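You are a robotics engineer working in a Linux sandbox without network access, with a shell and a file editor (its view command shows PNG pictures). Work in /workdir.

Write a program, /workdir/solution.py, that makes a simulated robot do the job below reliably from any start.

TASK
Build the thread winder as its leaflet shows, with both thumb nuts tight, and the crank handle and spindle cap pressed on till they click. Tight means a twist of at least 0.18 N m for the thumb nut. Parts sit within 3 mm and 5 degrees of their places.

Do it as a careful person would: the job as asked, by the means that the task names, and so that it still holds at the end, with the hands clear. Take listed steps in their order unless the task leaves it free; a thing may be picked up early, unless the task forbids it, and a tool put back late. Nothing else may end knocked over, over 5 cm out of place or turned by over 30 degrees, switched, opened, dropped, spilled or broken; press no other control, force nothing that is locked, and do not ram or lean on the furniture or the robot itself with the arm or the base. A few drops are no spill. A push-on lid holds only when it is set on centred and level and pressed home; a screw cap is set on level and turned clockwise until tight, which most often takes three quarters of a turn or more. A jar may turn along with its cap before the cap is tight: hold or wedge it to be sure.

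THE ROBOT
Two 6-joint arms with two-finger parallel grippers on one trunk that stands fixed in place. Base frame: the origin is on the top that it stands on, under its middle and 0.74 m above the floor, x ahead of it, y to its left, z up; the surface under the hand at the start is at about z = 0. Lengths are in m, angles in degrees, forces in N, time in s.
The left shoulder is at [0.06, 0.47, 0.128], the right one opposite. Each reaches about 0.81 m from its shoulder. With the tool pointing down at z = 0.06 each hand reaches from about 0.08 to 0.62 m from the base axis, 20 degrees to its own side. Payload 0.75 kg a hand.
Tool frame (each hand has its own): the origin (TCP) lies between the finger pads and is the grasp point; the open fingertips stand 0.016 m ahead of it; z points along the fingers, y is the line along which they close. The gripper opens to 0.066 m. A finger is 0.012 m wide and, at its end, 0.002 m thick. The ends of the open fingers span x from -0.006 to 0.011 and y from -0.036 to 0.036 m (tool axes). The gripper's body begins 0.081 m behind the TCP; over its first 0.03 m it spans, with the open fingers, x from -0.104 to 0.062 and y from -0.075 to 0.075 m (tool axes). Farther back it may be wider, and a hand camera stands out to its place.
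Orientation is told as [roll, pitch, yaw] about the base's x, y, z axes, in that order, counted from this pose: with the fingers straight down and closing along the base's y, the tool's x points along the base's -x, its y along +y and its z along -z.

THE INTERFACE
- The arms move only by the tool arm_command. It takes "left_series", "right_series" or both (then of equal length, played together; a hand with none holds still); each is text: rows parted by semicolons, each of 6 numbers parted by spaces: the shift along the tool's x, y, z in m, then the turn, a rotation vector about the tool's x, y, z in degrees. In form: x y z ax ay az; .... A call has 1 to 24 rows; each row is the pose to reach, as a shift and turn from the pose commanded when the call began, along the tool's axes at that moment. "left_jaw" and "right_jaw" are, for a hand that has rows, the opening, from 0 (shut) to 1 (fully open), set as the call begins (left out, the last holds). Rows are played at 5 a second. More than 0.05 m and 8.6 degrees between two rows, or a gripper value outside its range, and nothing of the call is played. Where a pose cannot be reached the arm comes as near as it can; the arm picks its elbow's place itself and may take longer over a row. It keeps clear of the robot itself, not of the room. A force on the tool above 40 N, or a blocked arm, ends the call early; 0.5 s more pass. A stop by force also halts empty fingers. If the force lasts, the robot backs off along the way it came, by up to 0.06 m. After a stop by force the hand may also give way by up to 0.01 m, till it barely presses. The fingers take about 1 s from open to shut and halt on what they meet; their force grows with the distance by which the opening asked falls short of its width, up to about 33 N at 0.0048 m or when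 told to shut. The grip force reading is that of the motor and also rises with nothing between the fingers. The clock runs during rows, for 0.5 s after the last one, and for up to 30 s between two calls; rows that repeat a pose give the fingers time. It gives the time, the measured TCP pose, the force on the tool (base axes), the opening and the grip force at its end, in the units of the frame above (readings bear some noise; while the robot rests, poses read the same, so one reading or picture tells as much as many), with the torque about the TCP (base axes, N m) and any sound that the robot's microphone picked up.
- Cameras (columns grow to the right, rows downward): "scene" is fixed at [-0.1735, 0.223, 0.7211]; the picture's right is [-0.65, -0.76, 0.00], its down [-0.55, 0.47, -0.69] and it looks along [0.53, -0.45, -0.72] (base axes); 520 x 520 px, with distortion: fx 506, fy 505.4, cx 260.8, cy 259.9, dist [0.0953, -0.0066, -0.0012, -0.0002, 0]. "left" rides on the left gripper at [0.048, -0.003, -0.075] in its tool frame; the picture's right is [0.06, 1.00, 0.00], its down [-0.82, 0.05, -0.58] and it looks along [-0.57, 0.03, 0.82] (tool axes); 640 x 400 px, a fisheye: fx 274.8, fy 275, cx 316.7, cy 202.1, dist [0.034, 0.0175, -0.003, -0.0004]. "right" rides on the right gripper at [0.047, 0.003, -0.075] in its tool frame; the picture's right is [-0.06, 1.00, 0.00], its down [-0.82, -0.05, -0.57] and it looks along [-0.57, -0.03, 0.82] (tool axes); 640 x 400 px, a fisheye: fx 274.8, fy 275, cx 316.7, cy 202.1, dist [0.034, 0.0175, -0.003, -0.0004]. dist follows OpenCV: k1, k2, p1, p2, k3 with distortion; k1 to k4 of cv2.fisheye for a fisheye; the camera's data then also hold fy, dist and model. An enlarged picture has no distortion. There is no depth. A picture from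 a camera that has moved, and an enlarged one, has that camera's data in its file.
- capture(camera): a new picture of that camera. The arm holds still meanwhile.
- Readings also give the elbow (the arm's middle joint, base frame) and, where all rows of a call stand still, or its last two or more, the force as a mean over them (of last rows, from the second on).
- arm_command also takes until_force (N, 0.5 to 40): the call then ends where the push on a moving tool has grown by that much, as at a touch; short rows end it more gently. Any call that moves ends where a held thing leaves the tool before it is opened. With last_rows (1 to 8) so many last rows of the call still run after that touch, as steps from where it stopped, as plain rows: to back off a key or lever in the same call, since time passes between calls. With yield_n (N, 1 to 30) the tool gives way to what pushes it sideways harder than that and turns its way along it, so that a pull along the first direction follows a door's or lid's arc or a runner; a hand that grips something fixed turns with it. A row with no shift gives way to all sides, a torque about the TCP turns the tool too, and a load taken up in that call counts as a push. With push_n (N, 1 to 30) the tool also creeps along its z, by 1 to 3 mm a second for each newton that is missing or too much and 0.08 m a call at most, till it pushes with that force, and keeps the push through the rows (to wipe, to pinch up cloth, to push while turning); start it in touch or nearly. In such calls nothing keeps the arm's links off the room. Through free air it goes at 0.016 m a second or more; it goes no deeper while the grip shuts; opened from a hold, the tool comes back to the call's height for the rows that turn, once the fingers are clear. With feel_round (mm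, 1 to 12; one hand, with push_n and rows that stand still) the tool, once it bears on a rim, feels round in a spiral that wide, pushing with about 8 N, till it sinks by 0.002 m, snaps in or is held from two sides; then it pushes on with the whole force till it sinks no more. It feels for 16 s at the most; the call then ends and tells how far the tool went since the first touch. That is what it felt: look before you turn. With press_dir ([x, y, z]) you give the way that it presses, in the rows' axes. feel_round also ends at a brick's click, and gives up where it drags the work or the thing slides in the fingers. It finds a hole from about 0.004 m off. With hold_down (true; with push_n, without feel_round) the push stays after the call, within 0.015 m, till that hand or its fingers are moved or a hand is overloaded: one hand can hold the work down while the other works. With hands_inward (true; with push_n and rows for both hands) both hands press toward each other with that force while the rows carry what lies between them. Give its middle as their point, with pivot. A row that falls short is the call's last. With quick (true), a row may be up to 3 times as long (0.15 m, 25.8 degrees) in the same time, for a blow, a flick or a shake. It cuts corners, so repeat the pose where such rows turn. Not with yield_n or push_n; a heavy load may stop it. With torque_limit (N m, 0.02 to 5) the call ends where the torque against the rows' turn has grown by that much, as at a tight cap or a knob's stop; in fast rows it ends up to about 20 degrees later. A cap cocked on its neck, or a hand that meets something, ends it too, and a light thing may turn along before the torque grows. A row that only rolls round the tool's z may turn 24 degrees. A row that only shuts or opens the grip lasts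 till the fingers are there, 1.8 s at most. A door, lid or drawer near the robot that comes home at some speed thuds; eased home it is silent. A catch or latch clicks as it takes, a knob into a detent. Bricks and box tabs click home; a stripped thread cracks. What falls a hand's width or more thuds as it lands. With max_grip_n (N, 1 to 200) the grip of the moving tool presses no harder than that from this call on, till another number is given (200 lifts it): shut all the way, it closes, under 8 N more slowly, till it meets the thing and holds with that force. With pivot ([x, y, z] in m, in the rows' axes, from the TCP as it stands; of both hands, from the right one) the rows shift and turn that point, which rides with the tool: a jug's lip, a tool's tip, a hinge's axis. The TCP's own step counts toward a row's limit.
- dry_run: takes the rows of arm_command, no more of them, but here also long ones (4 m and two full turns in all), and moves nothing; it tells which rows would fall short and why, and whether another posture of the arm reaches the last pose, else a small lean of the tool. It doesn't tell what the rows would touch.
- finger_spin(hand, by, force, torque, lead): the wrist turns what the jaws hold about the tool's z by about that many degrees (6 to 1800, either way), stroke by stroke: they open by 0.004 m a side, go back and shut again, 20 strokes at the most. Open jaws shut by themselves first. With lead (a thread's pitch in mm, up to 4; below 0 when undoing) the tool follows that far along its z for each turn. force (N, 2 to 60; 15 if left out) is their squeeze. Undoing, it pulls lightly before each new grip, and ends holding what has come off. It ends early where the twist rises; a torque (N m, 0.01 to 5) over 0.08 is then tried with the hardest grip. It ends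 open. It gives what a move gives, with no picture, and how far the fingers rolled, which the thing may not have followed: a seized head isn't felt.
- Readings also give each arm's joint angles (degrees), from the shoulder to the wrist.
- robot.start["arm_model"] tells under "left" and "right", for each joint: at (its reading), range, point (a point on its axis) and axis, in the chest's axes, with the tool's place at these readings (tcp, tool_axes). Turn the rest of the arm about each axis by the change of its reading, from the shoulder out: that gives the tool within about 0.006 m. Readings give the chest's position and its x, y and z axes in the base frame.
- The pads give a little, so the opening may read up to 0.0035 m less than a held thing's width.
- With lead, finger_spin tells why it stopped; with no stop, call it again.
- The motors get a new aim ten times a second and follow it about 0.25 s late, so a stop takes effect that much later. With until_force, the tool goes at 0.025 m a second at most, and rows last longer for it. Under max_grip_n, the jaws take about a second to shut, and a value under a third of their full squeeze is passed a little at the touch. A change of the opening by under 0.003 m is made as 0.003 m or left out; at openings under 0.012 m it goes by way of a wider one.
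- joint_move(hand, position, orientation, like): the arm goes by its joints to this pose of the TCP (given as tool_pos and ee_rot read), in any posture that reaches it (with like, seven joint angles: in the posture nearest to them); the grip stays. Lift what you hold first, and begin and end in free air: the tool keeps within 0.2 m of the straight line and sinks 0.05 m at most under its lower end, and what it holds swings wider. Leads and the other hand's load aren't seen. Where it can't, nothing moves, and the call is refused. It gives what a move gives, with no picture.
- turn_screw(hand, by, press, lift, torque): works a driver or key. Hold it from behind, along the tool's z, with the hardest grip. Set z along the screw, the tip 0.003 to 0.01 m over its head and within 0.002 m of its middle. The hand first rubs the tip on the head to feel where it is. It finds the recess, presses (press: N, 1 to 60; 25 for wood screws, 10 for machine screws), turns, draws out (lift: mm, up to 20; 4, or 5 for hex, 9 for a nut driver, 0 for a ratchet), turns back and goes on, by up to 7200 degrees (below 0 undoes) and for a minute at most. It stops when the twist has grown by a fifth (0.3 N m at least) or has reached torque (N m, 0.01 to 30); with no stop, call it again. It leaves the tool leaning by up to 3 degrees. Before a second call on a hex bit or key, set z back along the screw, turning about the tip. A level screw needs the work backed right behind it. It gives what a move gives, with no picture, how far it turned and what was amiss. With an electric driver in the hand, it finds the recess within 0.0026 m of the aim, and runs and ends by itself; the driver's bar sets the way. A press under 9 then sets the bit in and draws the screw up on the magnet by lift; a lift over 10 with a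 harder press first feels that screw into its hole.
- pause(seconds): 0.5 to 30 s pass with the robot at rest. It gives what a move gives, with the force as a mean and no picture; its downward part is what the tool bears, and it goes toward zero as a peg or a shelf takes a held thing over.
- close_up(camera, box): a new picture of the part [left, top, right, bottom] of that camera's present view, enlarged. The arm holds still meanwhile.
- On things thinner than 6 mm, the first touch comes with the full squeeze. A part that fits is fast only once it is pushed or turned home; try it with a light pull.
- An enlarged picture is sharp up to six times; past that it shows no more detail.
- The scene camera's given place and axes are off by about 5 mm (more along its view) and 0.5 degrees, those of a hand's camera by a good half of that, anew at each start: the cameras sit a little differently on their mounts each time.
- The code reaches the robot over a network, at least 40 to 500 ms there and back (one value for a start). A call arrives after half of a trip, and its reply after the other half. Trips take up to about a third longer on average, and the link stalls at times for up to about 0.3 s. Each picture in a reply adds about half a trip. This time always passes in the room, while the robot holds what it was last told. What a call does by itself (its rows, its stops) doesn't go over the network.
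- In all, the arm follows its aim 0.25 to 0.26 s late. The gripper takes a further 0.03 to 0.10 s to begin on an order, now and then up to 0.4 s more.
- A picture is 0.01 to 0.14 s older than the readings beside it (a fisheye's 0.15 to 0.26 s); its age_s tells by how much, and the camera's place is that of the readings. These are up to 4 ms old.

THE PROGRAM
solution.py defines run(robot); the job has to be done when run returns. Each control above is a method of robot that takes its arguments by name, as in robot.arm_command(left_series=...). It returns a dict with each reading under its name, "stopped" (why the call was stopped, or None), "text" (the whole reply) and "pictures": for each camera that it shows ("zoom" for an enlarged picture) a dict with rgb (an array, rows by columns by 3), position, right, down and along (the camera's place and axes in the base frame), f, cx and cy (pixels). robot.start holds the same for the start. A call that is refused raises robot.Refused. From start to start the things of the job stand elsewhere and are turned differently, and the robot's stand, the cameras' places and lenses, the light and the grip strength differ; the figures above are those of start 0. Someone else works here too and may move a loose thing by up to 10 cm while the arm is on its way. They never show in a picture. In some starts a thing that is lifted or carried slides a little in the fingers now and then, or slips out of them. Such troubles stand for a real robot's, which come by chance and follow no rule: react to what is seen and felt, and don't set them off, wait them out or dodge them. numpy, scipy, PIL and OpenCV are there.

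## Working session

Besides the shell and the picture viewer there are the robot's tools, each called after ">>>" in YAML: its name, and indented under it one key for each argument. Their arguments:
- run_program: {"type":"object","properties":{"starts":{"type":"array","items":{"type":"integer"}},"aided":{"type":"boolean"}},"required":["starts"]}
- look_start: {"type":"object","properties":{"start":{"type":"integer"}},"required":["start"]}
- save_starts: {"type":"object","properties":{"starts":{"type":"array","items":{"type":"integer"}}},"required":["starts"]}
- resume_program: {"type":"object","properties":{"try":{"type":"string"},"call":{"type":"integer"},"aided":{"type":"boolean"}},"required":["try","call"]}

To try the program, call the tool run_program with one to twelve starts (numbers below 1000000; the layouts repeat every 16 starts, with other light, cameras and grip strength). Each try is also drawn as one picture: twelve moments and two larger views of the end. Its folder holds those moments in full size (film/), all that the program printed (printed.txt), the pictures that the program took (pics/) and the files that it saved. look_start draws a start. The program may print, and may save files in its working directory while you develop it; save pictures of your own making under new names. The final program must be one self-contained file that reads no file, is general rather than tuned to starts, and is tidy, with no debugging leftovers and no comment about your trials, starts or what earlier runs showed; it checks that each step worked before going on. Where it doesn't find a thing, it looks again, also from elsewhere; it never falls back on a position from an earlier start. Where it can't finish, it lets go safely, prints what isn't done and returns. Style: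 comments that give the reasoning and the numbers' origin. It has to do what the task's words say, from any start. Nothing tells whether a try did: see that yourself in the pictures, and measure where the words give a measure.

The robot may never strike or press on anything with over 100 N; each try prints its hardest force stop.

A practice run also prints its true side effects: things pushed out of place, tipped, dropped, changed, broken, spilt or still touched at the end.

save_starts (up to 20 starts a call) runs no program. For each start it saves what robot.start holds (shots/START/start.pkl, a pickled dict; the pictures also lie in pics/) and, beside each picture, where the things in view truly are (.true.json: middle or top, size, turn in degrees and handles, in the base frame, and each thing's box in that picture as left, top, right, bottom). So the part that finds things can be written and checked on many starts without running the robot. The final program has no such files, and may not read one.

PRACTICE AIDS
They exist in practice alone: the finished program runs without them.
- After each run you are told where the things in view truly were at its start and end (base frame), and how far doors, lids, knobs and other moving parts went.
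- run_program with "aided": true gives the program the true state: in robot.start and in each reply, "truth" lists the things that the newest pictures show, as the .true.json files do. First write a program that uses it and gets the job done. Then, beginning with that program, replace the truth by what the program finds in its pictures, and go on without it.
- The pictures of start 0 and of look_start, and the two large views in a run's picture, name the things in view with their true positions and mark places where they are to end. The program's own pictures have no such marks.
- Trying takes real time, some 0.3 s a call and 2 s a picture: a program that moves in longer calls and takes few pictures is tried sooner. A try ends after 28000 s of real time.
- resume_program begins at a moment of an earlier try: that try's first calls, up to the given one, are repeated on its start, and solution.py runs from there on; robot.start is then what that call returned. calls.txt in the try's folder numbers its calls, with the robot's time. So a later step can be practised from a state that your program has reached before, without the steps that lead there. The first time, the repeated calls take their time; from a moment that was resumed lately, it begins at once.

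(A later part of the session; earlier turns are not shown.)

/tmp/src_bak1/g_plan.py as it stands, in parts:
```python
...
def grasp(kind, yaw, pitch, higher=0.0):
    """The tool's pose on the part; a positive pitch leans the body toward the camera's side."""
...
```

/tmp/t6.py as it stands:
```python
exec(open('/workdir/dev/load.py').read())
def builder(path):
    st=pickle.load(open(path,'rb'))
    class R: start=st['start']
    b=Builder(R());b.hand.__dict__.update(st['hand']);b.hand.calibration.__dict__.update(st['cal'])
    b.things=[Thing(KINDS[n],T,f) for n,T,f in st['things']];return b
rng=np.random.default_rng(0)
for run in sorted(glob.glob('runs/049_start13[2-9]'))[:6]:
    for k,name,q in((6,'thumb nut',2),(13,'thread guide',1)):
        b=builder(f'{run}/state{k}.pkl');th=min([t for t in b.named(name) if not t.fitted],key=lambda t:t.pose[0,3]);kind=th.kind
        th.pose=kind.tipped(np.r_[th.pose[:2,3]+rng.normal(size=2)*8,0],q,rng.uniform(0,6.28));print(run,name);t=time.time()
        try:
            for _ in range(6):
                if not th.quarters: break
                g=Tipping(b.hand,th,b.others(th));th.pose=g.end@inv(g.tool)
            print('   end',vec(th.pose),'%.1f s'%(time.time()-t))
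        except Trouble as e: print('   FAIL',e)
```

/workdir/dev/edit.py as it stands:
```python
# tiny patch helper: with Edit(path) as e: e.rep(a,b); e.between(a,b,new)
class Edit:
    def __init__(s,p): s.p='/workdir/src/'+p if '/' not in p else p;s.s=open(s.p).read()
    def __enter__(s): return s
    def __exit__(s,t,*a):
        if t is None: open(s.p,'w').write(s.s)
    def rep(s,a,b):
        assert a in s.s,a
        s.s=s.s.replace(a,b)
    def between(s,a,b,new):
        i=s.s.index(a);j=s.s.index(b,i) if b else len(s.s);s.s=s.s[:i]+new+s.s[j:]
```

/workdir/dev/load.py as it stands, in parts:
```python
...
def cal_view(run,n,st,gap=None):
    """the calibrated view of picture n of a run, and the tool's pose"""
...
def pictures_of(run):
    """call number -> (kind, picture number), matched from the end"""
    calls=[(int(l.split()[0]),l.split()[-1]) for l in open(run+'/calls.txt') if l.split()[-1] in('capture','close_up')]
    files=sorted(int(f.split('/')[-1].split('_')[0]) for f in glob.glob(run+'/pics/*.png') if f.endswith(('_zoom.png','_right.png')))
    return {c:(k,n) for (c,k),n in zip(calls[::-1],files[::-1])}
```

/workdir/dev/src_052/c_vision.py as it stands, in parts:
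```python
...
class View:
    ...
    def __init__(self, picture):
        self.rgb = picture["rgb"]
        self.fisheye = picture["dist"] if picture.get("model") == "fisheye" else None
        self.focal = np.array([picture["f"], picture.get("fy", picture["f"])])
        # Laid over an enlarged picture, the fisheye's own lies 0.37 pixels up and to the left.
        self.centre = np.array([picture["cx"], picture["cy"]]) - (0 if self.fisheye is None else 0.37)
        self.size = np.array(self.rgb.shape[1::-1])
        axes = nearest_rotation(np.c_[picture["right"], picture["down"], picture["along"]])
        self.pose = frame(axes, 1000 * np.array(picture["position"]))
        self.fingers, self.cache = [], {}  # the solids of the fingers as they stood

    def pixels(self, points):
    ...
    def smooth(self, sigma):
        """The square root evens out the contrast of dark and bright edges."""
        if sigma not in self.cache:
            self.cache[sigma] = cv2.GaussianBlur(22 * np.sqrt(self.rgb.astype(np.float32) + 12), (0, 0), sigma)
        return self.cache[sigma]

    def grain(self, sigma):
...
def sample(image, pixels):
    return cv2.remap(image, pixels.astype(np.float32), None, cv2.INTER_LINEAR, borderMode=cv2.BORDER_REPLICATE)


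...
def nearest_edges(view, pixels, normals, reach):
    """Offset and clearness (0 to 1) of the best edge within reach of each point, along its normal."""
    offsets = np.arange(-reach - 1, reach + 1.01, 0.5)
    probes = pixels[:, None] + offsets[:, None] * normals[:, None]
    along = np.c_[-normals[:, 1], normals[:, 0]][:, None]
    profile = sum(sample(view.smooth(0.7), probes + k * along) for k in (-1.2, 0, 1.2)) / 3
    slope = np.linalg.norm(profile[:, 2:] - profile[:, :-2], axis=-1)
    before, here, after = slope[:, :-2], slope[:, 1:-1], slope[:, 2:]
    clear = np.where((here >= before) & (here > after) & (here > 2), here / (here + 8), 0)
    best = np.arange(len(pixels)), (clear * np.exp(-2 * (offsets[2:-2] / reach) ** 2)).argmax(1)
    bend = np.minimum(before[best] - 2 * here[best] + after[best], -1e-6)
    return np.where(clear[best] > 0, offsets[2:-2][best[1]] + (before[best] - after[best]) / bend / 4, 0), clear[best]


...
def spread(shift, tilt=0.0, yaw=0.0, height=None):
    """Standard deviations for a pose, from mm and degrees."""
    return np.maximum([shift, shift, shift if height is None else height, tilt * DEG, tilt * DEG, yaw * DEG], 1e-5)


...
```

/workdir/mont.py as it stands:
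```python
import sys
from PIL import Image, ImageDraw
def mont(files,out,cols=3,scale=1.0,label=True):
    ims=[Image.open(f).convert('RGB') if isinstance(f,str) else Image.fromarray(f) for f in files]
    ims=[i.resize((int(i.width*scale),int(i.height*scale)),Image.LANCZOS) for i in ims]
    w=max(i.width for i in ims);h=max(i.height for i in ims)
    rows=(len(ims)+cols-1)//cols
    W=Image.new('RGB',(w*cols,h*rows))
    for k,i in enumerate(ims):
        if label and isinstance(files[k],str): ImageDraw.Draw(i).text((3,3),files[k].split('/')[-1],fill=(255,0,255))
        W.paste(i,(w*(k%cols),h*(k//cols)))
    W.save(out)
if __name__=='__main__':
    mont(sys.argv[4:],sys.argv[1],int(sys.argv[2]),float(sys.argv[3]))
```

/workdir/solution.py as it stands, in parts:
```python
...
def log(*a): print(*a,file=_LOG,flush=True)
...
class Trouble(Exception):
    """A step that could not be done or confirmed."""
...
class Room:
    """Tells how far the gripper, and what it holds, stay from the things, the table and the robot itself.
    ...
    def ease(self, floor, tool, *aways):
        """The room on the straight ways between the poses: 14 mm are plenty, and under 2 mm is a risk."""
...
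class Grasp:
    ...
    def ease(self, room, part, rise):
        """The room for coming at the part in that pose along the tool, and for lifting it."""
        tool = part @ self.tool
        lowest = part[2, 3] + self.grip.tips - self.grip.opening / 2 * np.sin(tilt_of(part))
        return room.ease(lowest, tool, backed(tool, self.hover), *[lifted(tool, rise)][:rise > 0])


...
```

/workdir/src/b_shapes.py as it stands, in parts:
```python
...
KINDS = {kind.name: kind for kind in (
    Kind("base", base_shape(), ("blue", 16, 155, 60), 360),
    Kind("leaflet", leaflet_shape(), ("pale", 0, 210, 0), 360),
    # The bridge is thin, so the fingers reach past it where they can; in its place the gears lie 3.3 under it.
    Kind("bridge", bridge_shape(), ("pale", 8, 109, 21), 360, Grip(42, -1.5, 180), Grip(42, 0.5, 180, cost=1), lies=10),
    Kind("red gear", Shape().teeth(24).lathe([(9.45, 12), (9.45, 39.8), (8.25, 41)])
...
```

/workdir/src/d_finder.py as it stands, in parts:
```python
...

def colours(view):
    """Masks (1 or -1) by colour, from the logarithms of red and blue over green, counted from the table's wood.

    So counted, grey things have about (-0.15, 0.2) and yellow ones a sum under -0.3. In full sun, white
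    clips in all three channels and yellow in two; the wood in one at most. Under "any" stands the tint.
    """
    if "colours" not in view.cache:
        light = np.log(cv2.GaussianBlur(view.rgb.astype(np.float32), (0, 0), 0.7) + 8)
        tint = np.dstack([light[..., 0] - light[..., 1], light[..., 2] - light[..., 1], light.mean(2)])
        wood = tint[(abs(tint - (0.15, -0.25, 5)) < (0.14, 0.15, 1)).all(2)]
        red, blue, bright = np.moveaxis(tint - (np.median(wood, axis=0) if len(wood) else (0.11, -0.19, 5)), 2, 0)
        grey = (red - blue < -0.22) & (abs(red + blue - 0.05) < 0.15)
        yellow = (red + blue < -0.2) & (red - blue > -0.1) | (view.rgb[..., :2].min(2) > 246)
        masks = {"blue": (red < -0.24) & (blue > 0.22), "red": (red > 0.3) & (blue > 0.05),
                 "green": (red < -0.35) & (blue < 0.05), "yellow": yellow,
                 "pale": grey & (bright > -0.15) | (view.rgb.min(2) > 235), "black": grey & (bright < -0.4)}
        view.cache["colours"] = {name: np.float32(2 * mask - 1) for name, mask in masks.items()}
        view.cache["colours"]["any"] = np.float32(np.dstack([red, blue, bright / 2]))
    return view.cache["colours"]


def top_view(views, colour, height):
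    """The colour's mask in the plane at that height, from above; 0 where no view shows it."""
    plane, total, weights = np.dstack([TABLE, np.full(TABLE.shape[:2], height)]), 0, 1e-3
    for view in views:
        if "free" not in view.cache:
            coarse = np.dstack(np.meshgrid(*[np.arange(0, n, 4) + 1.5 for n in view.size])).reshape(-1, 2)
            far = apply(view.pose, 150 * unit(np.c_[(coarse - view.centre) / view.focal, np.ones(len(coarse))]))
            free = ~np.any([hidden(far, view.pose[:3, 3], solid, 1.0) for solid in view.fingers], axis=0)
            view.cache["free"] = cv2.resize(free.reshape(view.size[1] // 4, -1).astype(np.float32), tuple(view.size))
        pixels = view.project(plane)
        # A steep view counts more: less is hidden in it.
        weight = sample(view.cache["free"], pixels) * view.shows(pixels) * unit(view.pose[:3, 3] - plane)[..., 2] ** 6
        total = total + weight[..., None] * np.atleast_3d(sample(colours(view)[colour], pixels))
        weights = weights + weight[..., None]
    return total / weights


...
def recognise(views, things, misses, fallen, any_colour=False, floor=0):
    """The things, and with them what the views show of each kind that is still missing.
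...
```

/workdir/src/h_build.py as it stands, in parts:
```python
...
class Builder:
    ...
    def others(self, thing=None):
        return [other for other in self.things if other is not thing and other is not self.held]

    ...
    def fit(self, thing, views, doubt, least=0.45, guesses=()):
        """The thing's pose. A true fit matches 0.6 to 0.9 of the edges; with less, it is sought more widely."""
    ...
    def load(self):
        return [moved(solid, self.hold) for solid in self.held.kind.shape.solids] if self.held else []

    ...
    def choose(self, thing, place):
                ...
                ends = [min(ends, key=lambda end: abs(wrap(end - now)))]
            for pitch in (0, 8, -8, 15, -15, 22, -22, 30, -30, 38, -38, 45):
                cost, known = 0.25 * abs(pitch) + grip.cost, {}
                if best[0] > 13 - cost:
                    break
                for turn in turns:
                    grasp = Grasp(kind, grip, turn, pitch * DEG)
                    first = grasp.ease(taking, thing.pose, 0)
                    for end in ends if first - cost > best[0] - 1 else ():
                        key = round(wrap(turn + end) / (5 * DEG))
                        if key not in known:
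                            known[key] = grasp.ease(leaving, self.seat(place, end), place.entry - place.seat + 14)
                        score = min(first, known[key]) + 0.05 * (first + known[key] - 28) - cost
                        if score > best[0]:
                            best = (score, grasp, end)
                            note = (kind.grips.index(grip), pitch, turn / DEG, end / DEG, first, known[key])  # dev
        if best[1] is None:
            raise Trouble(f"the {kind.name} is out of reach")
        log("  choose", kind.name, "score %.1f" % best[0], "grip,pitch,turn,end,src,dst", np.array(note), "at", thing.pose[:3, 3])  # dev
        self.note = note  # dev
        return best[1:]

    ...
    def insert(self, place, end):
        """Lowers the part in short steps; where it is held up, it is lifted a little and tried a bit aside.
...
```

```bash
cd /workdir && sed -n 341,660p src/h_build.py
```

```text
        hand, room = self.hand, Room(self.hand, self.others(), self.hand.gap, self.load())
        start, choices = hand.reach(above), [(9.0, above)]
        if start is None:
            raise Trouble("the place is out of reach")
        axes = rot([0, 0, yaw_of(above @ frame(DOWN))])
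        own = finger_shape(hand.gap).solids + self.load()
        around = [solid for thing in self.others(host) if thing.fitted for solid in thing.solids()]
        lever, least = carried(host.pose, entry), min(10, room.at(start) - 1)
        note = None  # dev
        for shift in corners((0, 14, 28, 45), (0, -25, 25), (0, 22, 50)):
            pose = frame(at=axes @ shift) @ above
            joints = hand.reach(pose, start)
            if joints is None or min(room.at(step) for step in np.linspace(joints, start, 3, False)) < least:
                continue
            hand.lens.pose = pose @ hand.calibration.mount
            screens = [moved(solid, pose) for solid in own] + around
            points, _, normals = outline(hand.lens, host.kind.shape, host.pose, screens)
            moves = sensitivity(hand.lens, host.pose, points, normals)
            doubt = lever @ inv(moves.T @ moves / 12 + np.diag(spread(2, 0.5, 1, 1.5) ** -2)) @ lever.T
            # The readings drift by about 0.4 mm over 100 mm of the way back.
            stale = sum(norm((pose - other)[:3, 3]) < 20 for other in tried)
            choices.append((np.sqrt(doubt[0, 0] + doubt[1, 1]) + 0.004 * norm(shift) + 0.4 * stale, pose))
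            if choices[-1][0] == min(c[0] for c in choices): note = shift  # dev
        log("    vantage", len(choices), "cost %.2f" % min(c[0] for c in choices), note)  # dev
        return min(choices, key=lambda choice: choice[0])[1]

    def measure_hold(self, views):
        """The part may have slid along the pads, or swung about them."""
        hand, thing = self.hand, self.held
        thing.pose, pads = hand.pose @ self.hold, hand.pose @ flat(PAD, 0, 10)
        slips = [(swing, slide) for swing in (0, -12, 12, -24, 24, -36, 36) for slide in (0, 4, 8, 12, 16, 20, 24, -4)]
        slips.sort(key=lambda slip: abs(slip[0]) / 2 + abs(slip[1]))
        guesses = [pads @ frame(rot([0, swing * DEG, 0]), (0, 0, slide)) @ inv(pads) @ thing.pose
                   for swing, slide in slips[1:]]
        thing.pose = self.fit(thing, views, spread(1, 1.5, 3 * bool(thing.kind.period), 0.8), 0.45, guesses)
        self.hold = inv(hand.pose) @ thing.pose

    def has_slid(self):
        """Whether the part has moved in the fingers; if not, the pose that was measured without load stands."""
        hand, before = self.hand, self.hold
        self.held.pose = hand.pose @ before
        self.measure_hold(hand.look(hand.box(self.held.bulk()[:, :3])))
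        pads = flat(PAD, 0, 10)
        change = inv(pads) @ self.hold @ inv(before) @ pads
        log("    slid?", self.held.kind.name, vec(change))  # dev
        if norm(change[:3, 3]) > 1.8 or tilt_of(change) > 6 * DEG:
            return True
        self.hold = before
        return False

    def sight(self, place, end, tried):
        """Measures the part in the fingers and its place, from a little beside that."""
        hand, thing, host = self.hand, self.held, self.named(place.host)[0]
        entry = lifted(self.seat(place, end), place.entry - place.seat)
        tried.append(self.vantage(lifted(entry, 14) @ inv(self.hold), host, entry, tried))
        self.travel(tried[-1])
        thing.pose = hand.pose @ self.hold
        views = hand.look(None, hand.box(np.r_[thing.bulk()[:, :3], [entry[:3, 3]]]))
        self.check_hold()
        self.measure_hold(views[1:])
        self.shift_base(self.fit(self.base, views, spread(2, 0.3, 0.7, 1.5)))
        if host is not self.base:
            host.pose = self.fit(host, views, spread(0.3, 0.7, 2, 0.2), 0.3)
        # A part that has swung in the fingers turns the gripper, perhaps against a tall neighbour.
        seat, room = self.seat(place, end), Room(hand, self.others(), hand.gap)
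        planned, now = [room.ease(seat[2, 3] + self.grasp.grip.tips, seat @ tool, entry @ tool)
                        for tool in (self.grasp.tool, inv(self.hold))]
        log("    room now %.1f planned %.1f" % (now, planned))  # dev
        if now < min(planned, 2) - 16:  # on this scale, that is an overlap of 2 mm
            raise Trouble(f"the {thing.kind.name} has shifted too far in the fingers")

    def insert(self, place, end):
        """Lowers the part in short steps; where it is held up, it is lifted a little and tried a bit aside.

        Every move lands about 0.6 mm off and the pins' chamfers catch 1.5 mm, so now and then one misses.
        Each mm that the tool lags behind presses with about 3 N, and from 12 N on the fingers may slide.
        """
        hand, name = self.hand, place.kind.name
        seat, until = self.seat(place, end), place.proud - 2
        points = apply(self.hold, [(-100, 0, 0), (100, 0, 0)] if name == "bridge" else [(0, 0, 0)])
        turn = {"bridge": 0.4, "white gear": 3}.get(name, 0) * DEG  # 0.7 mm at a stud, 1.3 mm at a tooth
        top = height = place.snug - place.seat
        hand.line(lifted(seat, place.entry - place.seat + 12) @ inv(self.hold))
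        self.check_hold()
        for x, y, yaw in NUDGES:
            def goal(level):
                return seat @ flat(x, y, level, yaw * turn) @ inv(self.hold)

            free, height = height >= top - 1, height + 3
            hand.settle(goal(height), points, 0.55, 5 if free else 0, free)
            while True:
                height = max(height - 4.5, until)
                hand.line(goal(height), learn=False)
                self.check_hold()
                now = (inv(seat) @ hand.pose @ self.hold)[:3, 3]
                log("    down %.1f" % height, vec(inv(seat) @ hand.pose @ self.hold))  # dev
                aside = now[2] > top - 1 and np.hypot(*(now[:2] - (x, y))) > 2.2
                lag = now[2] - height if now[2] > until + 4.5 else 0
                if lag > 3 and self.has_slid():
                    return False
                if lag > 3.8 or aside:
                    break
                if height == until:
                    return True
            height = now[2]
        return False

    def draw_off(self, place):
        self.hand.line(lifted(self.seat(place, place.end), place.entry - place.seat + 12) @ inv(self.hold))
        place.thing = None

    def release(self):
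        self.held.pose, self.held = self.hand.pose @ self.hold, None
        self.let_go(self.grasp.grip.width + 10, self.grasp.hover)

    def is_down(self, place, end):
        """Whether the part itself went down, and not only the fingers along it."""
        hand, thing = self.hand, self.held
        thing.pose = hand.pose @ self.hold
        self.measure_hold(hand.look(hand.box(thing.bulk()[:, :3])))
        off = inv(self.seat(place, end)) @ thing.pose
        log("  down", vec(off))  # dev
        return off[2, 3] < place.proud + 4

    def inspect(self, place):
        """Measures the part on its pin from where the hand is; gives how far it is over its seat."""
        thing, kind = place.thing, place.kind
        views = self.hand.look(None, self.hand.box(thing.bulk()[:, :3]))
        self.shift_base(self.fit(self.base, views, spread(2, 0.3, 0.7, 1.5)))
        seat = self.seat(place, yaw_of(inv(self.base.pose) @ thing.pose))
        thing.pose = lifted(seat, (inv(seat) @ thing.pose)[2, 3])
        self.measure(thing, views[1:], spread(0.7, 1, 3 * bool(kind.period), 3), 0.4)
        log("  placed", kind.name, vec(inv(self.seat(place, place.end)) @ thing.pose))  # dev
        off = (inv(seat) @ thing.pose)[:3, 3]
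        if off[2] < -4.5 or np.hypot(*off[:2]) > 6:  # the fit has found something else
            raise Trouble(f"the {kind.name} is not on its pin")
        return off[2]

    def set(self, place):
        """Fetches a part and lets it down into its place; one that sits badly there is taken up again."""
        name = place.kind.name
        loose = [thing for thing in self.named(name) if not thing.fitted]
        if not (place.thing or loose):
            raise Trouble(f"no {name} is to be seen")
        thing = place.thing or min(loose, key=lambda other: other.pose[0, 3])
        if place.kind in self.fallen and place.kind.falls and not place.thing:
            self.stand_up(thing, place)
        grasp, end = self.approach(thing, place)
        if place.thing and self.inspect(place) < place.highest:
            return
        over = (inv(self.seat(place, end)) @ thing.pose)[2, 3]
        lift, place.thing = place.entry - place.seat - over + 12 if place.thing else 20, None
        self.pick(thing, grasp, lift)
        tried = []
        for _ in range(4):
            self.sight(place, end, tried)
            place.thing, place.end = thing, end
            if self.insert(place, end) and self.is_down(place, end):
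                break
            self.draw_off(place)
        else:
            raise Trouble(f"the {name} does not go on")
        self.release()
        thing.fitted = True
        if self.inspect(place) > place.highest:
            raise Trouble(f"the {name} does not sit right")

    def align(self, place):
        """Turns the part on its pin until it points within 2.5 degrees of the way that the leaflet shows."""
        hand, thing = self.hand, place.thing
        for _ in range(4):
            if abs(wrap(yaw_of(inv(self.seat(place, place.yaw)) @ thing.pose), thing.kind.period)) < 2.5 * DEG:
                return
            grasp, end = self.approach(thing, place)
            self.inspect(place)
            hold = self.close_on(thing, grasp)
            hand.settle(self.seat(place, end) @ inv(hold), [(0, 0, 10)], 0.7, 2, False)
            self.let_go(grasp.grip.width + 10, grasp.hover)
            thing.pose = self.seat(place, end)
            self.inspect(place)
        raise Trouble(f"the {thing.kind.name} does not point the right way")

    # ---- fastening

    def stroke(self, nut):
        """The tool's poses on the nut, in clockwise steps of 6 degrees, through the longest free stroke."""
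        hand, grip = self.hand, nut.kind.grips[0]
        room, rolls = Room(hand, self.others(nut), grip.width + 8), []
        for yaw in np.arange(0, 360, 6) * DEG:
            tool = flat(*nut.pose[:3, 3] - 0.5 * UP) @ Grasp(nut.kind, grip, yaw, 0).tool
            joints = hand.reach(tool)
            if joints is not None and room.at(joints, nut.pose[2, 3] + 4) > 3:
                rolls.append((joints[5], tool))
        rolls.sort(key=lambda roll: roll[0])
        runs = np.split(np.arange(len(rolls)), np.flatnonzero(np.diff([roll for roll, _ in rolls]) > 9 * DEG) + 1)
        run = max(runs, key=len)
        log("  stroke runs", [(round(rolls[r[0]][0] / DEG), round(rolls[r[-1]][0] / DEG)) for r in runs if len(r)])  # dev
        if len(run) < 4:
            raise Trouble("there is no room to turn a thumb nut")
        return [rolls[i][1] for i in run[max(len(run) - 20, 0) // 2:][:20]]

    def tighten(self, place):
        """Turns the nut stroke by stroke, at the end in single steps, until it is as tight as the fingers can make it.

        Seated, it stiffens by about 0.07 N m a step, till the fingers slide over its corners: at 0.25 to
        0.45 N m, by their strength, which the thread bears. So when five readings lie 0.14 over the wrist's
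        friction on average, it gets seven more steps, which take the fingers past one more corner.
        """
        hand, nut, wide = self.hand, place.thing, place.kind.grips[0].width + 8
        nut.pose = self.seat(place, 0)
        stroke, twists, pads = self.stroke(nut), [], [(0, 0, 10)]
        self.travel(lifted(stroke[0], 30), wide)
        while len(twists) < 200:
            level = max(place.proud - place.turned / 360, 0)  # the pitch is 1 mm
            start, poses = lifted(stroke[0], level), [lifted(tool, level - 0.3) for tool in stroke[1:]]
            if twists:
                hand.roll([lifted(tool, level) for tool in stroke[-2::-1]], wide)
            if hand.error(start, pads) > 1.5 and hand.settle(start, pads, 0.9, 3) > 4:
                raise Trouble("the fingers do not get round a thumb nut")
            # It needs six turns; whole strokes end well before that.
            steps = [poses] if place.turned + 6 * len(poses) < 5.3 * 360 else [[pose] for pose in poses]
            for step in steps:
                if not hand.roll(step, 0 if step is steps[0] else None) or abs(hand.gap - wide + 9) > 3:
                    raise Trouble("the fingers lost a thumb nut")
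                place.turned += 6 * len(step)
                twists.append(hand.twist)
                log("    twist %d %.2f gap %.1f" % (place.turned, hand.twist, hand.gap), vec(inv(step[-1]) @ hand.pose))  # dev
                rise = twists - np.median(twists)
                if len(rise) > 20 and rise[-12:-7].mean() > 0.14 and rise[-7:].mean() > 0.07:
                    log("  tight", place.turned)  # dev
                    return self.let_go(wide, 45)
        raise Trouble("a thumb nut does not get tight")

    def press_home(self, place, clicks):
        """Presses on the part's top with the shut fingertips, harder and harder, until it clicks.

        The cap takes about 5 N and may have clicked while it was set on; the crank takes 10 to 12 N.
        """
        hand, room = self.hand, Room(self.hand, self.others(), 0)
        top = flat(*apply(self.seat(place, place.end), (0, 0, 15.2)))
        tools = [top @ posed(0, 0, 0, 0, yaw) @ flat(-5.5, 0, -16) for yaw in range(0, 360, 15)]
        tool = max(tools, key=lambda tool: room.ease(top[2, 3] + 2, tool, lifted(tool, 20)))
        self.travel(lifted(tool, 15), 0.01)
        hand.settle(lifted(tool, 3), [(5.5, 0, 16)], 0.8)
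        for force in (0, 6, 10, 14, 18, 22):
            going = hand.press(tool, force)
            log("    press", force, vec(inv(tool) @ hand.pose), hand.reply["right_contact_force"], extra(hand.reply))  # dev
            if force and hand.clicks > clicks or not going:
                break
        hand.press(tool, 0)
        hand.line(lifted(tool, 45), right_jaw=0.6)
        if hand.clicks == clicks:
            raise Trouble(f"the {place.kind.name} does not click")

    # ---- the whole job

    def put_back(self, place):
        """Sets what the fingers hold down where it came from."""
        if place.thing:
            self.draw_off(place)
        self.set_down(self.home)

    def recover(self, place):
        """Gets the hand empty and clear, and takes stock.

        A part that was lost over its pin, or that is not on the table, is sought on the pin.
        """
        hand, kind = self.hand, place.kind
        if self.held:
            self.put_back(place)
        elif hand.pose[2, 3] < 150:
            self.let_go(hand.gap + 10, 45)
        if place.sits:
            return self.survey()
        stuck, place.thing = place.thing, None
        self.things = self.others(stuck)
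        lost = stuck and not stuck.fitted
        if not lost:
            self.survey(True)
        if lost or len(self.named(kind.name)) < kind.count:
            seated = Thing(kind, lifted(self.seat(place, place.end), place.proud), True)
            place.thing = stuck if stuck and not lost else seated
            self.things.append(place.thing)

    def mount(self, place):
        """Does one step of the leaflet; after a trouble it takes stock and goes on from what is done."""
        name, clicks = place.kind.name, self.hand.clicks
        for attempt in range(7):
            try:
                if attempt:
                    self.recover(place)
                self.hand.forget_aim()
                if not place.sits:
                    self.set(place)
                    place.sits = True
                if name == "thumb nut":
                    self.tighten(place)
                    if self.inspect(place) > 4.2:  # screwed down it measures about 1.3, just set on about 7
                        raise Trouble("a thumb nut is stiff before it is down")
                if name in ("crank", "cap") and not place.clicked:
                    self.press_home(place, clicks)
                    place.clicked = True
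                    self.inspect(place)
                if name in ("crank", "thread guide"):
                    self.align(place)
                return
            except (Trouble, self.hand.robot.Refused) as trouble:
                print(f"{name}: {trouble}")
                log("  TROUBLE", place.kind.name, trouble, "call", self.hand.robot.n)  # dev
        raise Trouble(f"the {name} could not be mounted")
```

```bash
cd /workdir && cat build.py dev/devtools.py dev/r7.py dev/r1.py; df -h /workdir /tmp | cat
```

```text
"""python3 build.py [dev FILE]: joins src/ into solution.py; without 'dev' the lines marked '# dev' are left out."""
import glob,sys
dev=len(sys.argv)>1
text=''.join(open(f).read() for f in sorted(glob.glob('/workdir/src/[a-z]_*.py')))
if dev: text=open('/workdir/dev/devtools.py').read()+text+open('/workdir/dev/common.py').read()+(open(sys.argv[2]).read() if len(sys.argv)>2 else '')
else: text=''.join(l for l in text.splitlines(True) if not l.rstrip().endswith('# dev')).rstrip()+'\n'
open('/workdir/solution.py','w').write(text);compile(text,'solution.py','exec')
# development helpers that the built development program gets in front
import sys,pickle,time,os
sys.path.insert(0,'/workdir')
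import numpy as np, cv2
np.set_printoptions(suppress=True,linewidth=220,precision=2)
_LOG=open('log.txt','a');_N=[0]
def log(*a): print(*a,file=_LOG,flush=True)
def vec(T): return untwist(T)*[1,1,1,1/DEG,1/DEG,1/DEG]
def snap(tag,views,items):
    _N[0]+=1;os.makedirs('fits',exist_ok=True)
    for i,view in enumerate(views):
        img=np.ascontiguousarray(view.rgb.copy())
        for it in items:
            P,uv,n=outline(view,it[0],it[1],it[2] if len(it)>2 else ())
            if len(P)==0: continue
            d,c=nearest_edges(view,uv,n,2)
            for u,dd,cc in zip(uv,d,c):
                cv2.circle(img,tuple(int(v) for v in u*16),12,(0,255,0) if abs(dd)<0.8 and cc>0.25 else (255,0,255),-1,cv2.LINE_AA,4)
        cv2.imwrite('fits/%03d_%d_%s.png'%(_N[0],i,tag.replace(' ','_')),img[...,::-1])
    log('    snap',_N[0],tag)
NAMES={'winder base':'base','large red gear':'red gear','white gear':'white gear','green spindle gear':'green gear','bridge plate':'bridge','spacer sleeve':'sleeve','empty yellow core':'core','thread guide':'thread guide','tension disc':'tension disc','teal thread spool':'spool','thumb nut':'thumb nut','crank handle':'crank','spindle cap':'cap'}
def true_things(truth):
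    out=[]
    for t in truth:
        if t['name'] not in NAMES: continue
        k=NAMES[t['name']];T=flat(t['centre'][0]*1000,t['centre'][1]*1000,t['foot_top_z'][0]*1000,t['yaw']*DEG)
        if k=='white gear': T=T@flat(yaw=11.25*DEG)
        if k=='crank': T=T@flat(18.6)
        out.append((k,T))
    return out
class Counter:
    """wraps the robot to count its calls and to log true moves"""
    def __init__(s,robot,n=0): s.__dict__.update(robot=robot,n=n,start=robot.start,Refused=robot.Refused,last={},busy=None,truth=None)
    def __getattr__(s,name):
        f=getattr(s.robot,name)
        def call(**k):
            r=f(**k);s.n+=1
            if r.get('truth'):
                s.truth=r['truth'];groups={}
                for t in r['truth']: groups.setdefault(NAMES.get(t['name'],t['name']),[]).append(np.array(t['centre'])*1000)
                for k_,cs in groups.items():
                    old=s.last.setdefault(k_,[]);free=list(range(len(old)));new=[]
                    for c in cs:
                        near=[i for i in free if norm(c-old[i])<(1.5 if k_=='base' else 4)]
                        if near: free.remove(near[0])
                        else: new.append(c)
                    for c in new:
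                        if len(old)<(2 if k_ in('sleeve','thumb nut','tension disc') else 1): old.append(c);continue
                        if not free: continue
                        i=min(free,key=lambda i:norm(c-old[i]));free.remove(i)
                        if k_!=s.busy or (abs(c[2]-old[i][2])<1.5 and norm(c-old[i])>8 and not s.builder.held): log('  TRUE MOVE',k_,old[i].round(),'->',c.round(),'call',s.n)
                        old[i]=c
            return r
        return call
def extra(reply): return [l for l in reply['text'].split('\n') if not l.startswith(('time_s','left_','right_','chest','right joints allow','truth','stops so far'))]
def slidelog(b):
    t=b.hand.robot.truth
    if not t or not b.held: return
    c=apply(b.hand.pose@b.hold,(0,0,b.held.kind.height/2));T=[x for x in t if NAMES.get(x['name'])==b.held.kind.name]
    if not T: return
    x=min(T,key=lambda x:norm(np.array(x['centre'])*1000-c));d=x['centre'][2]*1000-b.hand.pose[2,3]
    key=(id(b.grasp),);old=b.__dict__.get('_sl')
    if old and old[0]==key and abs(d-old[1])>2.5: log('  SLIDE',b.held.kind.name,'%.1f'%(d-old[1]),'true',x['centre'],x.get('foot_top_z'),'in',sys._getframe(2).f_code.co_name,'call',b.hand.robot.n,'gap',b.hand.gap)
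    b._sl=(key,d,b.grasp)
# scenario: parts are let fall on their way
_travel,_mount=Builder.travel,Builder.mount
def travel(self,goal,gap=None,rise=0):
    share=getattr(self,'drop',None)
    if self.held and share is not None and sys._getframe(1).f_code.co_name=='sight':
        self.drop=None;hand=self.hand;name=self.held.kind.name
        way=route(hand,Room(hand,self.others(),hand.gap,self.load()),hand.reach(goal),rise)
        steps=np.concatenate([between(a,b) for a,b in zip([hand.joints]+way[:-1],way)])
        j=steps[:max(1,int(share*len(steps)))]
        hand.follow(list(j[2::3])+[j[-1]]);z=(hand.pose@self.hold)[2,3]
        hand.jaws(hand.gap+14);hand.jaws(0);hand.look(None)
        log('DROP',name,'share %.2f from z %.0f'%(share,z),[(t['centre'],t.get('foot_top_z')) for t in hand.robot.truth if NAMES.get(t['name'])==name],'call',hand.robot.n)
        self.check_hold()
    _travel(self,goal,gap,rise)
def mount(self,place):
    if not hasattr(self,'rng'): self.rng=np.random.default_rng(int(abs(self.base.pose[0,3])*1000))
    name=place.kind.name;self.drop=None
    p,top={'bridge':(0.8,1),'tension disc':(0.6,1),'thumb nut':(0.35,0.6),'thread guide':(0.5,0.5),'crank':(0.5,0.5)}.get(name,(0.12,0.4))
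    if self.rng.random()<p: self.drop=self.rng.uniform(0.1,top)
    _mount(self,place)
Builder.travel,Builder.mount=travel,mount
def run(robot):
    import builtins;builtins.print=lambda *a,**k:(k.get('file') or _LOG).write(' '.join(map(str,a))+'\n') and (k.get('file') or _LOG).flush()
    dev_run(robot)
def run(robot): dev_run(robot)
Filesystem      Size  Used Avail Use% Mounted on
/dev/vda        252G   23G   59G  28% /
/dev/vda        252G   23G   59G  28% /
```

```bash
cd /workdir && uptime; for d in runs/058_*; do echo $d $(ls $d | grep -c -v state) $(ls $d/calls.txt 2>/dev/null) $(stat -c %y $d/log.txt | cut -c12-19) $(tail -1 $d/log.txt | cut -c1-110); done; cat > /tmp/mem.py <<'E'
import resource
exec(open('/workdir/dev/load.py').read())
exec(open('/tmp/t6.py').read().split('rng=')[0])
rss=lambda:resource.getrusage(resource.RUSAGE_SELF).ru_maxrss/1024
print('start',rss())
run='runs/054_start167';st=pickle.load(open(run+'/state12.pkl','rb'))
P=pictures_of(run);cs=[c for c in sorted(P) if 863<c<896]
views=[cal_view(run,P[c][1],st,66)[0] for c in cs]
print(len(views),views[0].rgb.shape,rss())
b=builder(run+'/state12.pkl');known=[t for t in b.things if t.fitted or not t.kind.count]
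t=time.time();b.fit(b.base,views,spread(2,0.1,1,1));print('base',rss(),time.time()-t)
th=recognise(views,known,[],{KINDS['tension disc']});print('recog',rss(),time.time()-t)
th=recognise(views,th,[],{KINDS['tension disc']},any_colour=True);print('any',rss(),time.time()-t)
th=recognise(views,th,[],{KINDS['tension disc']},floor=16);print('floor',rss(),time.time()-t)
print([(k,(sum(x.nbytes for x in v.values()) if isinstance(v,dict) else v.nbytes)>>10) for k,v in views[0].cache.items()])
E
python3 /tmp/mem.py | grep -v candidate
```

```text
 03:39:39 up 11:03,  0 users,  load average: 0.00, 0.46, 4.12
runs/058_start178 5 03:02:21 snap 91 base
runs/058_start179 5 03:14:17 snap 109 base
runs/058_start180 5 03:14:56 candidate crank 0.35 0.28 n 234 [ 42.75 -554.36 19.91]
runs/058_start181 5 03:03:36 play 20 t 1666.2 F [4.6, 8.2, 4.4] gap 66.1 off [-0.1 0.24 0.42 0.29 -0.15 0.16]
runs/058_start182 5 03:14:21 fit base 1 share 0.67 n 1889 moved [ 0.32 -0.26 -0.39 0.05 -0.16 -0.15] sd [0.16 0.11 0.33 0.09 0.09 0.06
runs/058_start183 8 runs/058_start183/calls.txt 03:25:43 crank [422.4 -63.5 -62.8] yaw 29; cap [ 266.8 0.4 -107.3] yaw 0; tension disc [ 39.7 169.6 -16. ] yaw 0; te
runs/058_start184 8 runs/058_start184/calls.txt 02:51:23 bridge [ 0.4 82. -33.1] yaw 0; thumb nut [136.9 236. -40.6] yaw 0; thumb nut [ 33.1 197.4 -40.6] yaw 0; co
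runs/058_start185 5 03:02:23 candidate cap 0.95 0.90 n 651 [ 285.44 -502.08 -0.48]
runs/058_start186 8 runs/058_start186/calls.txt 03:18:08 all in place
runs/058_start187 8 runs/058_start187/calls.txt 03:29:03 crank [333.9 -10. -62.8] yaw 29; cap [ 273.1 -7.9 -107.3] yaw 0; tension disc [ 29.7 176.4 -16. ] yaw 0; te
start 97.2890625
9 (640, 640, 3) 106.5
    fit base 1 share 0.66 n 1880 moved [ 0.41 -0.62 -0.82  0.14 -0.13  0.05] sd [0.17 0.11 0.32 0.09 0.09 0.06]
base 263.546875 1.6348910331726074
recog 545.7890625 12.80957293510437
any 545.7890625 14.260177373886108
floor 545.7890625 18.219979286193848
[(0.8, 4800), (('grain', 1.5), 4800), (0.7, 4800), ('free', 1600), ('colours', 14400), (1.2, 4800), (('grain', 3), 4800)]
```

```bash
cd /workdir && grep -H "  choose" runs/04[6-9]*/log.txt runs/05*/log.txt | sed 's/.log.txt: *choose//' | python3 -c "
import sys,re,collections
rows=[]
for l in sys.stdin:
    m=re.match(r'(\S+) (.*) score (\S+) .*?\[(.*?)\]',l)
    if m: rows.append((float(m[3]),m[1],m[2],m[4]))
rows.sort()
print(len(rows))
for r in rows[:45]: print(r)
"
```

```text
1412
(-21.7, 'runs/058_start184', 'bridge', '  1.     0.     0.     0.   -18.96  12.4 ')
(-21.6, 'runs/058_start184', 'bridge', '  1.     0.     0.     0.   -18.83  12.4 ')
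(-21.5, 'runs/058_start184', 'bridge', '  1.     0.     0.     0.   -18.79  12.4 ')
(-21.4, 'runs/058_start184', 'bridge', '  1.     0.     0.     0.   -18.72  12.4 ')
(-21.2, 'runs/058_start184', 'bridge', '  1.     0.     0.     0.   -18.49  12.4 ')
(-21.0, 'runs/058_start184', 'bridge', '  1.     0.     0.     0.   -18.34  12.4 ')
(-16.8, 'runs/058_start179', 'bridge', '  3.    -8.   180.     0.    -5.4    5.42')
(-8.0, 'runs/058_start181', 'bridge', '  2.    -8.   180.     0.     2.16   3.52')
(-5.5, 'runs/058_start182', 'bridge', ' 2.    0.    0.    0.    2.17 13.13')
(-5.4, 'runs/050_start122', 'bridge', ' 1.    0.    0.    0.    2.27 13.31')
(-5.4, 'runs/058_start187', 'bridge', ' 3.    0.    0.    0.    3.22 13.17')
(-4.4, 'runs/048_start122', 'bridge', ' 0.    0.    0.    0.   -3.41 11.76')
(-4.0, 'runs/048_start122', 'bridge', ' 0.    0.    0.    0.   -3.01 11.76')
(-3.9, 'runs/048_start122', 'bridge', ' 0.    0.    0.    0.   -2.97 11.76')
(-3.7, 'runs/048_start122', 'bridge', ' 0.    0.    0.    0.   -2.77 11.76')
(-2.4, 'runs/047_start117', 'sleeve', '  0.    30.    45.   105.    13.93   5.52')
(-1.7, 'runs/058_start186', 'bridge', ' 3.    0.    0.    0.    6.71 13.31')
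(-1.6, 'runs/055_start167', 'tension disc', '  0.   -22.   240.   210.     4.37  13.88')
(-0.8, 'runs/057_start177', 'bridge', ' 3.    0.    0.    0.    7.55 13.27')
(-0.4, 'runs/048_start130', 'sleeve', ' 0.    8.   90.   90.    2.54  6.15')
(-0.4, 'runs/049_start130', 'sleeve', ' 0.    8.   90.   90.    2.55  6.32')
(-0.4, 'runs/051_start94', 'bridge', '  1.     0.   180.     0.     6.96  13.91')
(0.0, 'runs/058_start183', 'bridge', ' 2.   0.   0.   0.   7.4 13. ')
(0.1, 'runs/048_start82', 'sleeve', ' 0.    8.   90.   90.    3.08  5.98')
(0.1, 'runs/058_start182', 'sleeve', ' 0.   22.   90.   75.    6.32  7.54')
(0.2, 'runs/056_start174', 'crank', '  1.   -15.   105.     0.    11.12  13.75')
(0.3, 'runs/058_start181', 'crank', '  1.   -15.   240.     0.    11.28  12.78')
(0.8, 'runs/048_start126', 'crank', '  1.   -15.    90.     0.    11.71  13.68')
(0.8, 'runs/048_start130', 'core', '  0.   -38.   225.   255.    13.27  10.52')
(0.8, 'runs/048_start130', 'core', '  0.   -38.   225.   255.    13.27  10.53')
(0.8, 'runs/048_start130', 'core', '  0.   -38.   225.   270.    13.27  10.5 ')
(0.8, 'runs/048_start130', 'core', '  0.   -38.   225.   270.    13.27  10.5 ')
(1.0, 'runs/046_start110', 'crank', '  1.   -15.    90.     0.    11.83  13.67')
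(1.1, 'runs/046_start107', 'tension disc', ' 0.    8.   90.   45.   13.07  3.71')
(1.1, 'runs/049_start139', 'tension disc', ' 0.    8.   90.   45.   12.85  3.63')
(1.1, 'runs/053_start155', 'tension disc', ' 0.    8.   90.   45.   11.7   3.77')
(1.2, 'runs/047_start117', 'thumb nut', '  0.     0.   180.   270.    11.75   1.93')
(1.2, 'runs/053_start155', 'tension disc', ' 0.    8.   90.   45.   12.81  3.77')
(1.3, 'runs/047_start117', 'thumb nut', '  0.     0.   180.   270.    13.29   1.93')
(1.3, 'runs/058_start183', 'crank', '  0.    22.   180.     0.    12.9    7.15')
(1.4, 'runs/058_start178', 'sleeve', ' 0.    8.   90.   90.    4.28  5.99')
(1.5, 'runs/056_start175', 'sleeve', '  0.    22.    60.   105.     7.72   7.67')
(1.5, 'runs/056_start177', 'bridge', ' 0.    0.    0.    0.    2.19 11.9 ')
(1.7, 'runs/056_start177', 'bridge', ' 0.    0.    0.    0.    2.43 11.9 ')
(1.7, 'runs/056_start177', 'bridge', ' 0.    0.    0.    0.    2.43 11.9 ')
```

```bash
cd /workdir && cp -r src dev/src_058 && python3 - <<'E'
import sys
sys.path.insert(0,'dev')
from edit import Edit
with Edit('c_vision.py') as e:
    e.rep('''        self.fingers, self.cache = [], {}  # the solids of the fingers as they stood
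''','''        self.fingers = []  # their solids, as they stood
        self.sharp, self.cache = self.smooth(0.7), {}
''')
    e.rep('''        if sigma not in self.cache:
            self.cache[sigma] = cv2.GaussianBlur(22 * np.sqrt(self.rgb.astype(np.float32) + 12), (0, 0), sigma)
        return self.cache[sigma]
''','''        return cv2.GaussianBlur(22 * np.sqrt(self.rgb.astype(np.float32) + 12), (0, 0), sigma)
''')
    e.rep("sample(view.smooth(0.7), probes","sample(view.sharp, probes")
with Edit('d_finder.py') as e:
    e.rep("{name: np.float32(2 * mask - 1) for","{name: np.int8(2 * mask - 1) for")
    e.rep('''["any"] = np.float32(np.dstack([red, blue, bright / 2]))
    return view.cache["colours"]
''','''["any"] = np.float16(np.dstack([red, blue, bright / 2]))
    return np.float32(view.cache["colours"][name])
''')
    e.rep('''def colours(view):
    """Masks (1 or -1) by colour, from''','''def colour_mask(view, name):
    """A colour's mask (1 or -1), from''')
    e.rep("{name: np.int8(2 * mask - 1) for name, mask in masks.items()}","{colour: np.int8(2 * mask - 1) for colour, mask in masks.items()}")
    e.rep("sample(colours(view)[colour], pixels)","sample(colour_mask(view, colour), pixels)")
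E
grep -n "colours(" src/*.py dev/common.py; python3 /tmp/mem.py | grep -v candidate; cat dev/common.py
```

```text
start 97.75390625
9 (640, 640, 3) 153.14453125
    fit base 1 share 0.66 n 1880 moved [ 0.41 -0.62 -0.82  0.14 -0.13  0.05] sd [0.17 0.11 0.32 0.09 0.09 0.06]
base 228.72265625 1.6811013221740723
recog 422.1171875 12.562544107437134
any 422.1171875 14.618350505828857
floor 422.1171875 17.83348822593689
[(('grain', 1.5), 4800), ('free', 1600), ('colours', 4800), (('grain', 3), 4800)]

def save(b,robot,places,k):
    st=dict(things=[(t.kind.name,t.pose,t.fitted) for t in b.things],hand={k:v for k,v in b.hand.__dict__.items() if k in('sag','aim','aim_known','clicks')},cal={k:v for k,v in b.hand.calibration.__dict__.items() if k!='kinematics'},start=b.start0,n=robot.n,k=k,
        places=[(b.things.index(p.thing),p.end) if p.thing in b.things else None for p in places])
    st['start']=dict(st['start'],pictures={'right':dict(st['start']['pictures']['right'],rgb=np.zeros((400,640,1),np.uint8))})
    pickle.dump(st,open('state%s.pkl'%k,'wb'))
    log('=== step',k,places[k].kind.name if k<15 else 'end','call',robot.n,'t',b.hand.reply['time_s'],'cpu %.0f'%time.process_time())
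def fresh(robot):
    robot=Counter(robot);b=Builder(robot);b.start0=robot.start
    robot.joint_move(hand='left',position=[0.2,0.4,0.28],orientation=[0,0,0])
    b.calibrate();b.survey()
    return robot,b,leaflet_steps(),0
def resumed(robot,path):
    st=pickle.load(open(path,'rb'));now=robot.start;robot=Counter(robot,st['n']);robot.start=st['start'];b=Builder(robot);b.start0=st['start']
    b.hand.take(now);b.hand.__dict__.update(st['hand']);b.hand.calibration.__dict__.update(st['cal'])
    b.things=[Thing(KINDS[n],T,f) for n,T,f in st['things']];places=leaflet_steps()
    for p,x in zip(places,st['places']):
        if x: p.thing,p.end,p.sits=b.things[x[0]],x[1],True
    return robot,b,places,st['k']
def judge(truth,places):
    if not truth: return 'no truth'
    T=true_things(truth);B=[p for k,p in T if k=='base'][0];out=[]
    for p in places:
        xy=p.xy if p.host=='base' else PINS[p.host][:2]
        z=p.seat+(0 if p.host=='base' else 17.8);c=[inv(B@flat(*xy,z))@q for k,q in T if k==p.kind.name]
        if not c: out.append(p.kind.name+' unseen');continue
        e=min(c,key=lambda e:norm(e[:3,3]));yaw=0 if p.yaw is None or 'gear' in p.kind.name else wrap(yaw_of(e)-p.yaw,p.kind.period)/DEG
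        if norm(e[:3,3])>2.6 or abs(e[2,3])>1.5 or abs(yaw)>2.5: out.append('%s %s yaw %.0f'%(p.kind.name,e[:3,3].round(1),yaw))
    return '; '.join(out) or 'all in place'
def dev_run(robot,resume=None,steps=range(15)):
    import traceback
    robot,b,places,k0=resumed(robot,resume) if resume else fresh(robot)
    robot.builder=b
    try:
        for k in [k for k in steps if k>=k0]:
            save(b,robot,places,k);robot.busy=places[k].kind.name
            b.mount(places[k])
        save(b,robot,places,15)
    except Exception: log(traceback.format_exc());print('failed',traceback.format_exc()[-150:])
    try:
        b.travel(posed(*LOOKOUTS[0]),66,150);b.hand.look(None)
        res=judge(robot.truth,[places[k] for k in steps]);log('JUDGE',res);print(res)
    except Exception: log(traceback.format_exc())
```

```bash
cd /workdir && python3 - <<'E'
import sys
sys.path.insert(0,'dev')
from edit import Edit
with Edit('h_build.py') as e:
    e.rep('''                break
        return grasp, end
''','''                break
        if grasp.ease(Room(hand, self.others(thing), grasp.grip.opening), thing.pose, 0) < -14:  # an overlap of 2 mm
            raise Trouble(f"there is no room for the fingers beside the {kind.name}")
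        return grasp, end
''')
E
python3 build.py && awk 'length>120' solution.py; python3 /tmp/unused.py; wc -l solution.py; grep -n "log(\|snap(\|note\b" solution.py; sed -n '/^def colour_mask/,/^def top_view/p' solution.py
```

```text
undefined []
unused globals []
1824 solution.py
592:        light = np.log(cv2.GaussianBlur(view.rgb.astype(np.float32), (0, 0), 0.7) + 8)
def colour_mask(view, name):
    """A colour's mask (1 or -1), from the logarithms of red and blue over green, counted from the table's wood.

    So counted, grey things have about (-0.15, 0.2) and yellow ones a sum under -0.3. In full sun, white
    clips in all three channels and yellow in two; the wood in one at most. Under "any" stands the tint.
    """
    if "colours" not in view.cache:
        light = np.log(cv2.GaussianBlur(view.rgb.astype(np.float32), (0, 0), 0.7) + 8)
        tint = np.dstack([light[..., 0] - light[..., 1], light[..., 2] - light[..., 1], light.mean(2)])
        wood = tint[(abs(tint - (0.15, -0.25, 5)) < (0.14, 0.15, 1)).all(2)]
        red, blue, bright = np.moveaxis(tint - (np.median(wood, axis=0) if len(wood) else (0.11, -0.19, 5)), 2, 0)
        grey = (red - blue < -0.22) & (abs(red + blue - 0.05) < 0.15)
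        yellow = (red + blue < -0.2) & (red - blue > -0.1) | (view.rgb[..., :2].min(2) > 246)
        masks = {"blue": (red < -0.24) & (blue > 0.22), "red": (red > 0.3) & (blue > 0.05),
                 "green": (red < -0.35) & (blue < 0.05), "yellow": yellow,
                 "pale": grey & (bright > -0.15) | (view.rgb.min(2) > 235), "black": grey & (bright < -0.4)}
        view.cache["colours"] = {colour: np.int8(2 * mask - 1) for colour, mask in masks.items()}
        view.cache["colours"]["any"] = np.float16(np.dstack([red, blue, bright / 2]))
    return np.float32(view.cache["colours"][name])


def top_view(views, colour, height):
```

```bash
cd /workdir && python3 - <<'E'
import sys
sys.path.insert(0,'dev')
from edit import Edit
with Edit('h_build.py') as e:
    e.rep('''        if grasp.ease(Room(hand, self.others(thing), grasp.grip.opening), thing.pose, 0) < -14:  # an overlap of 2 mm
            raise Trouble(f"there is no room for the fingers beside the {kind.name}")
''','')
    e.rep("for end in ends if first - cost > best[0] - 1 else ():","for end in ends if first > max(best[0] + cost - 1, -14) else ():  # -14 is an overlap of 2 mm")
    e.rep('''f"the {kind.name} is out of reach")
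        log("  choose"''','''f"the {kind.name} is out of reach or hemmed in")
        log("  choose"''')
E
python3 build.py && awk 'length>120' solution.py; python3 /tmp/unused.py; cp solution.py dev/solution_059.py; cp -r src dev/src_059
```

```text
undefined []
unused globals []
```

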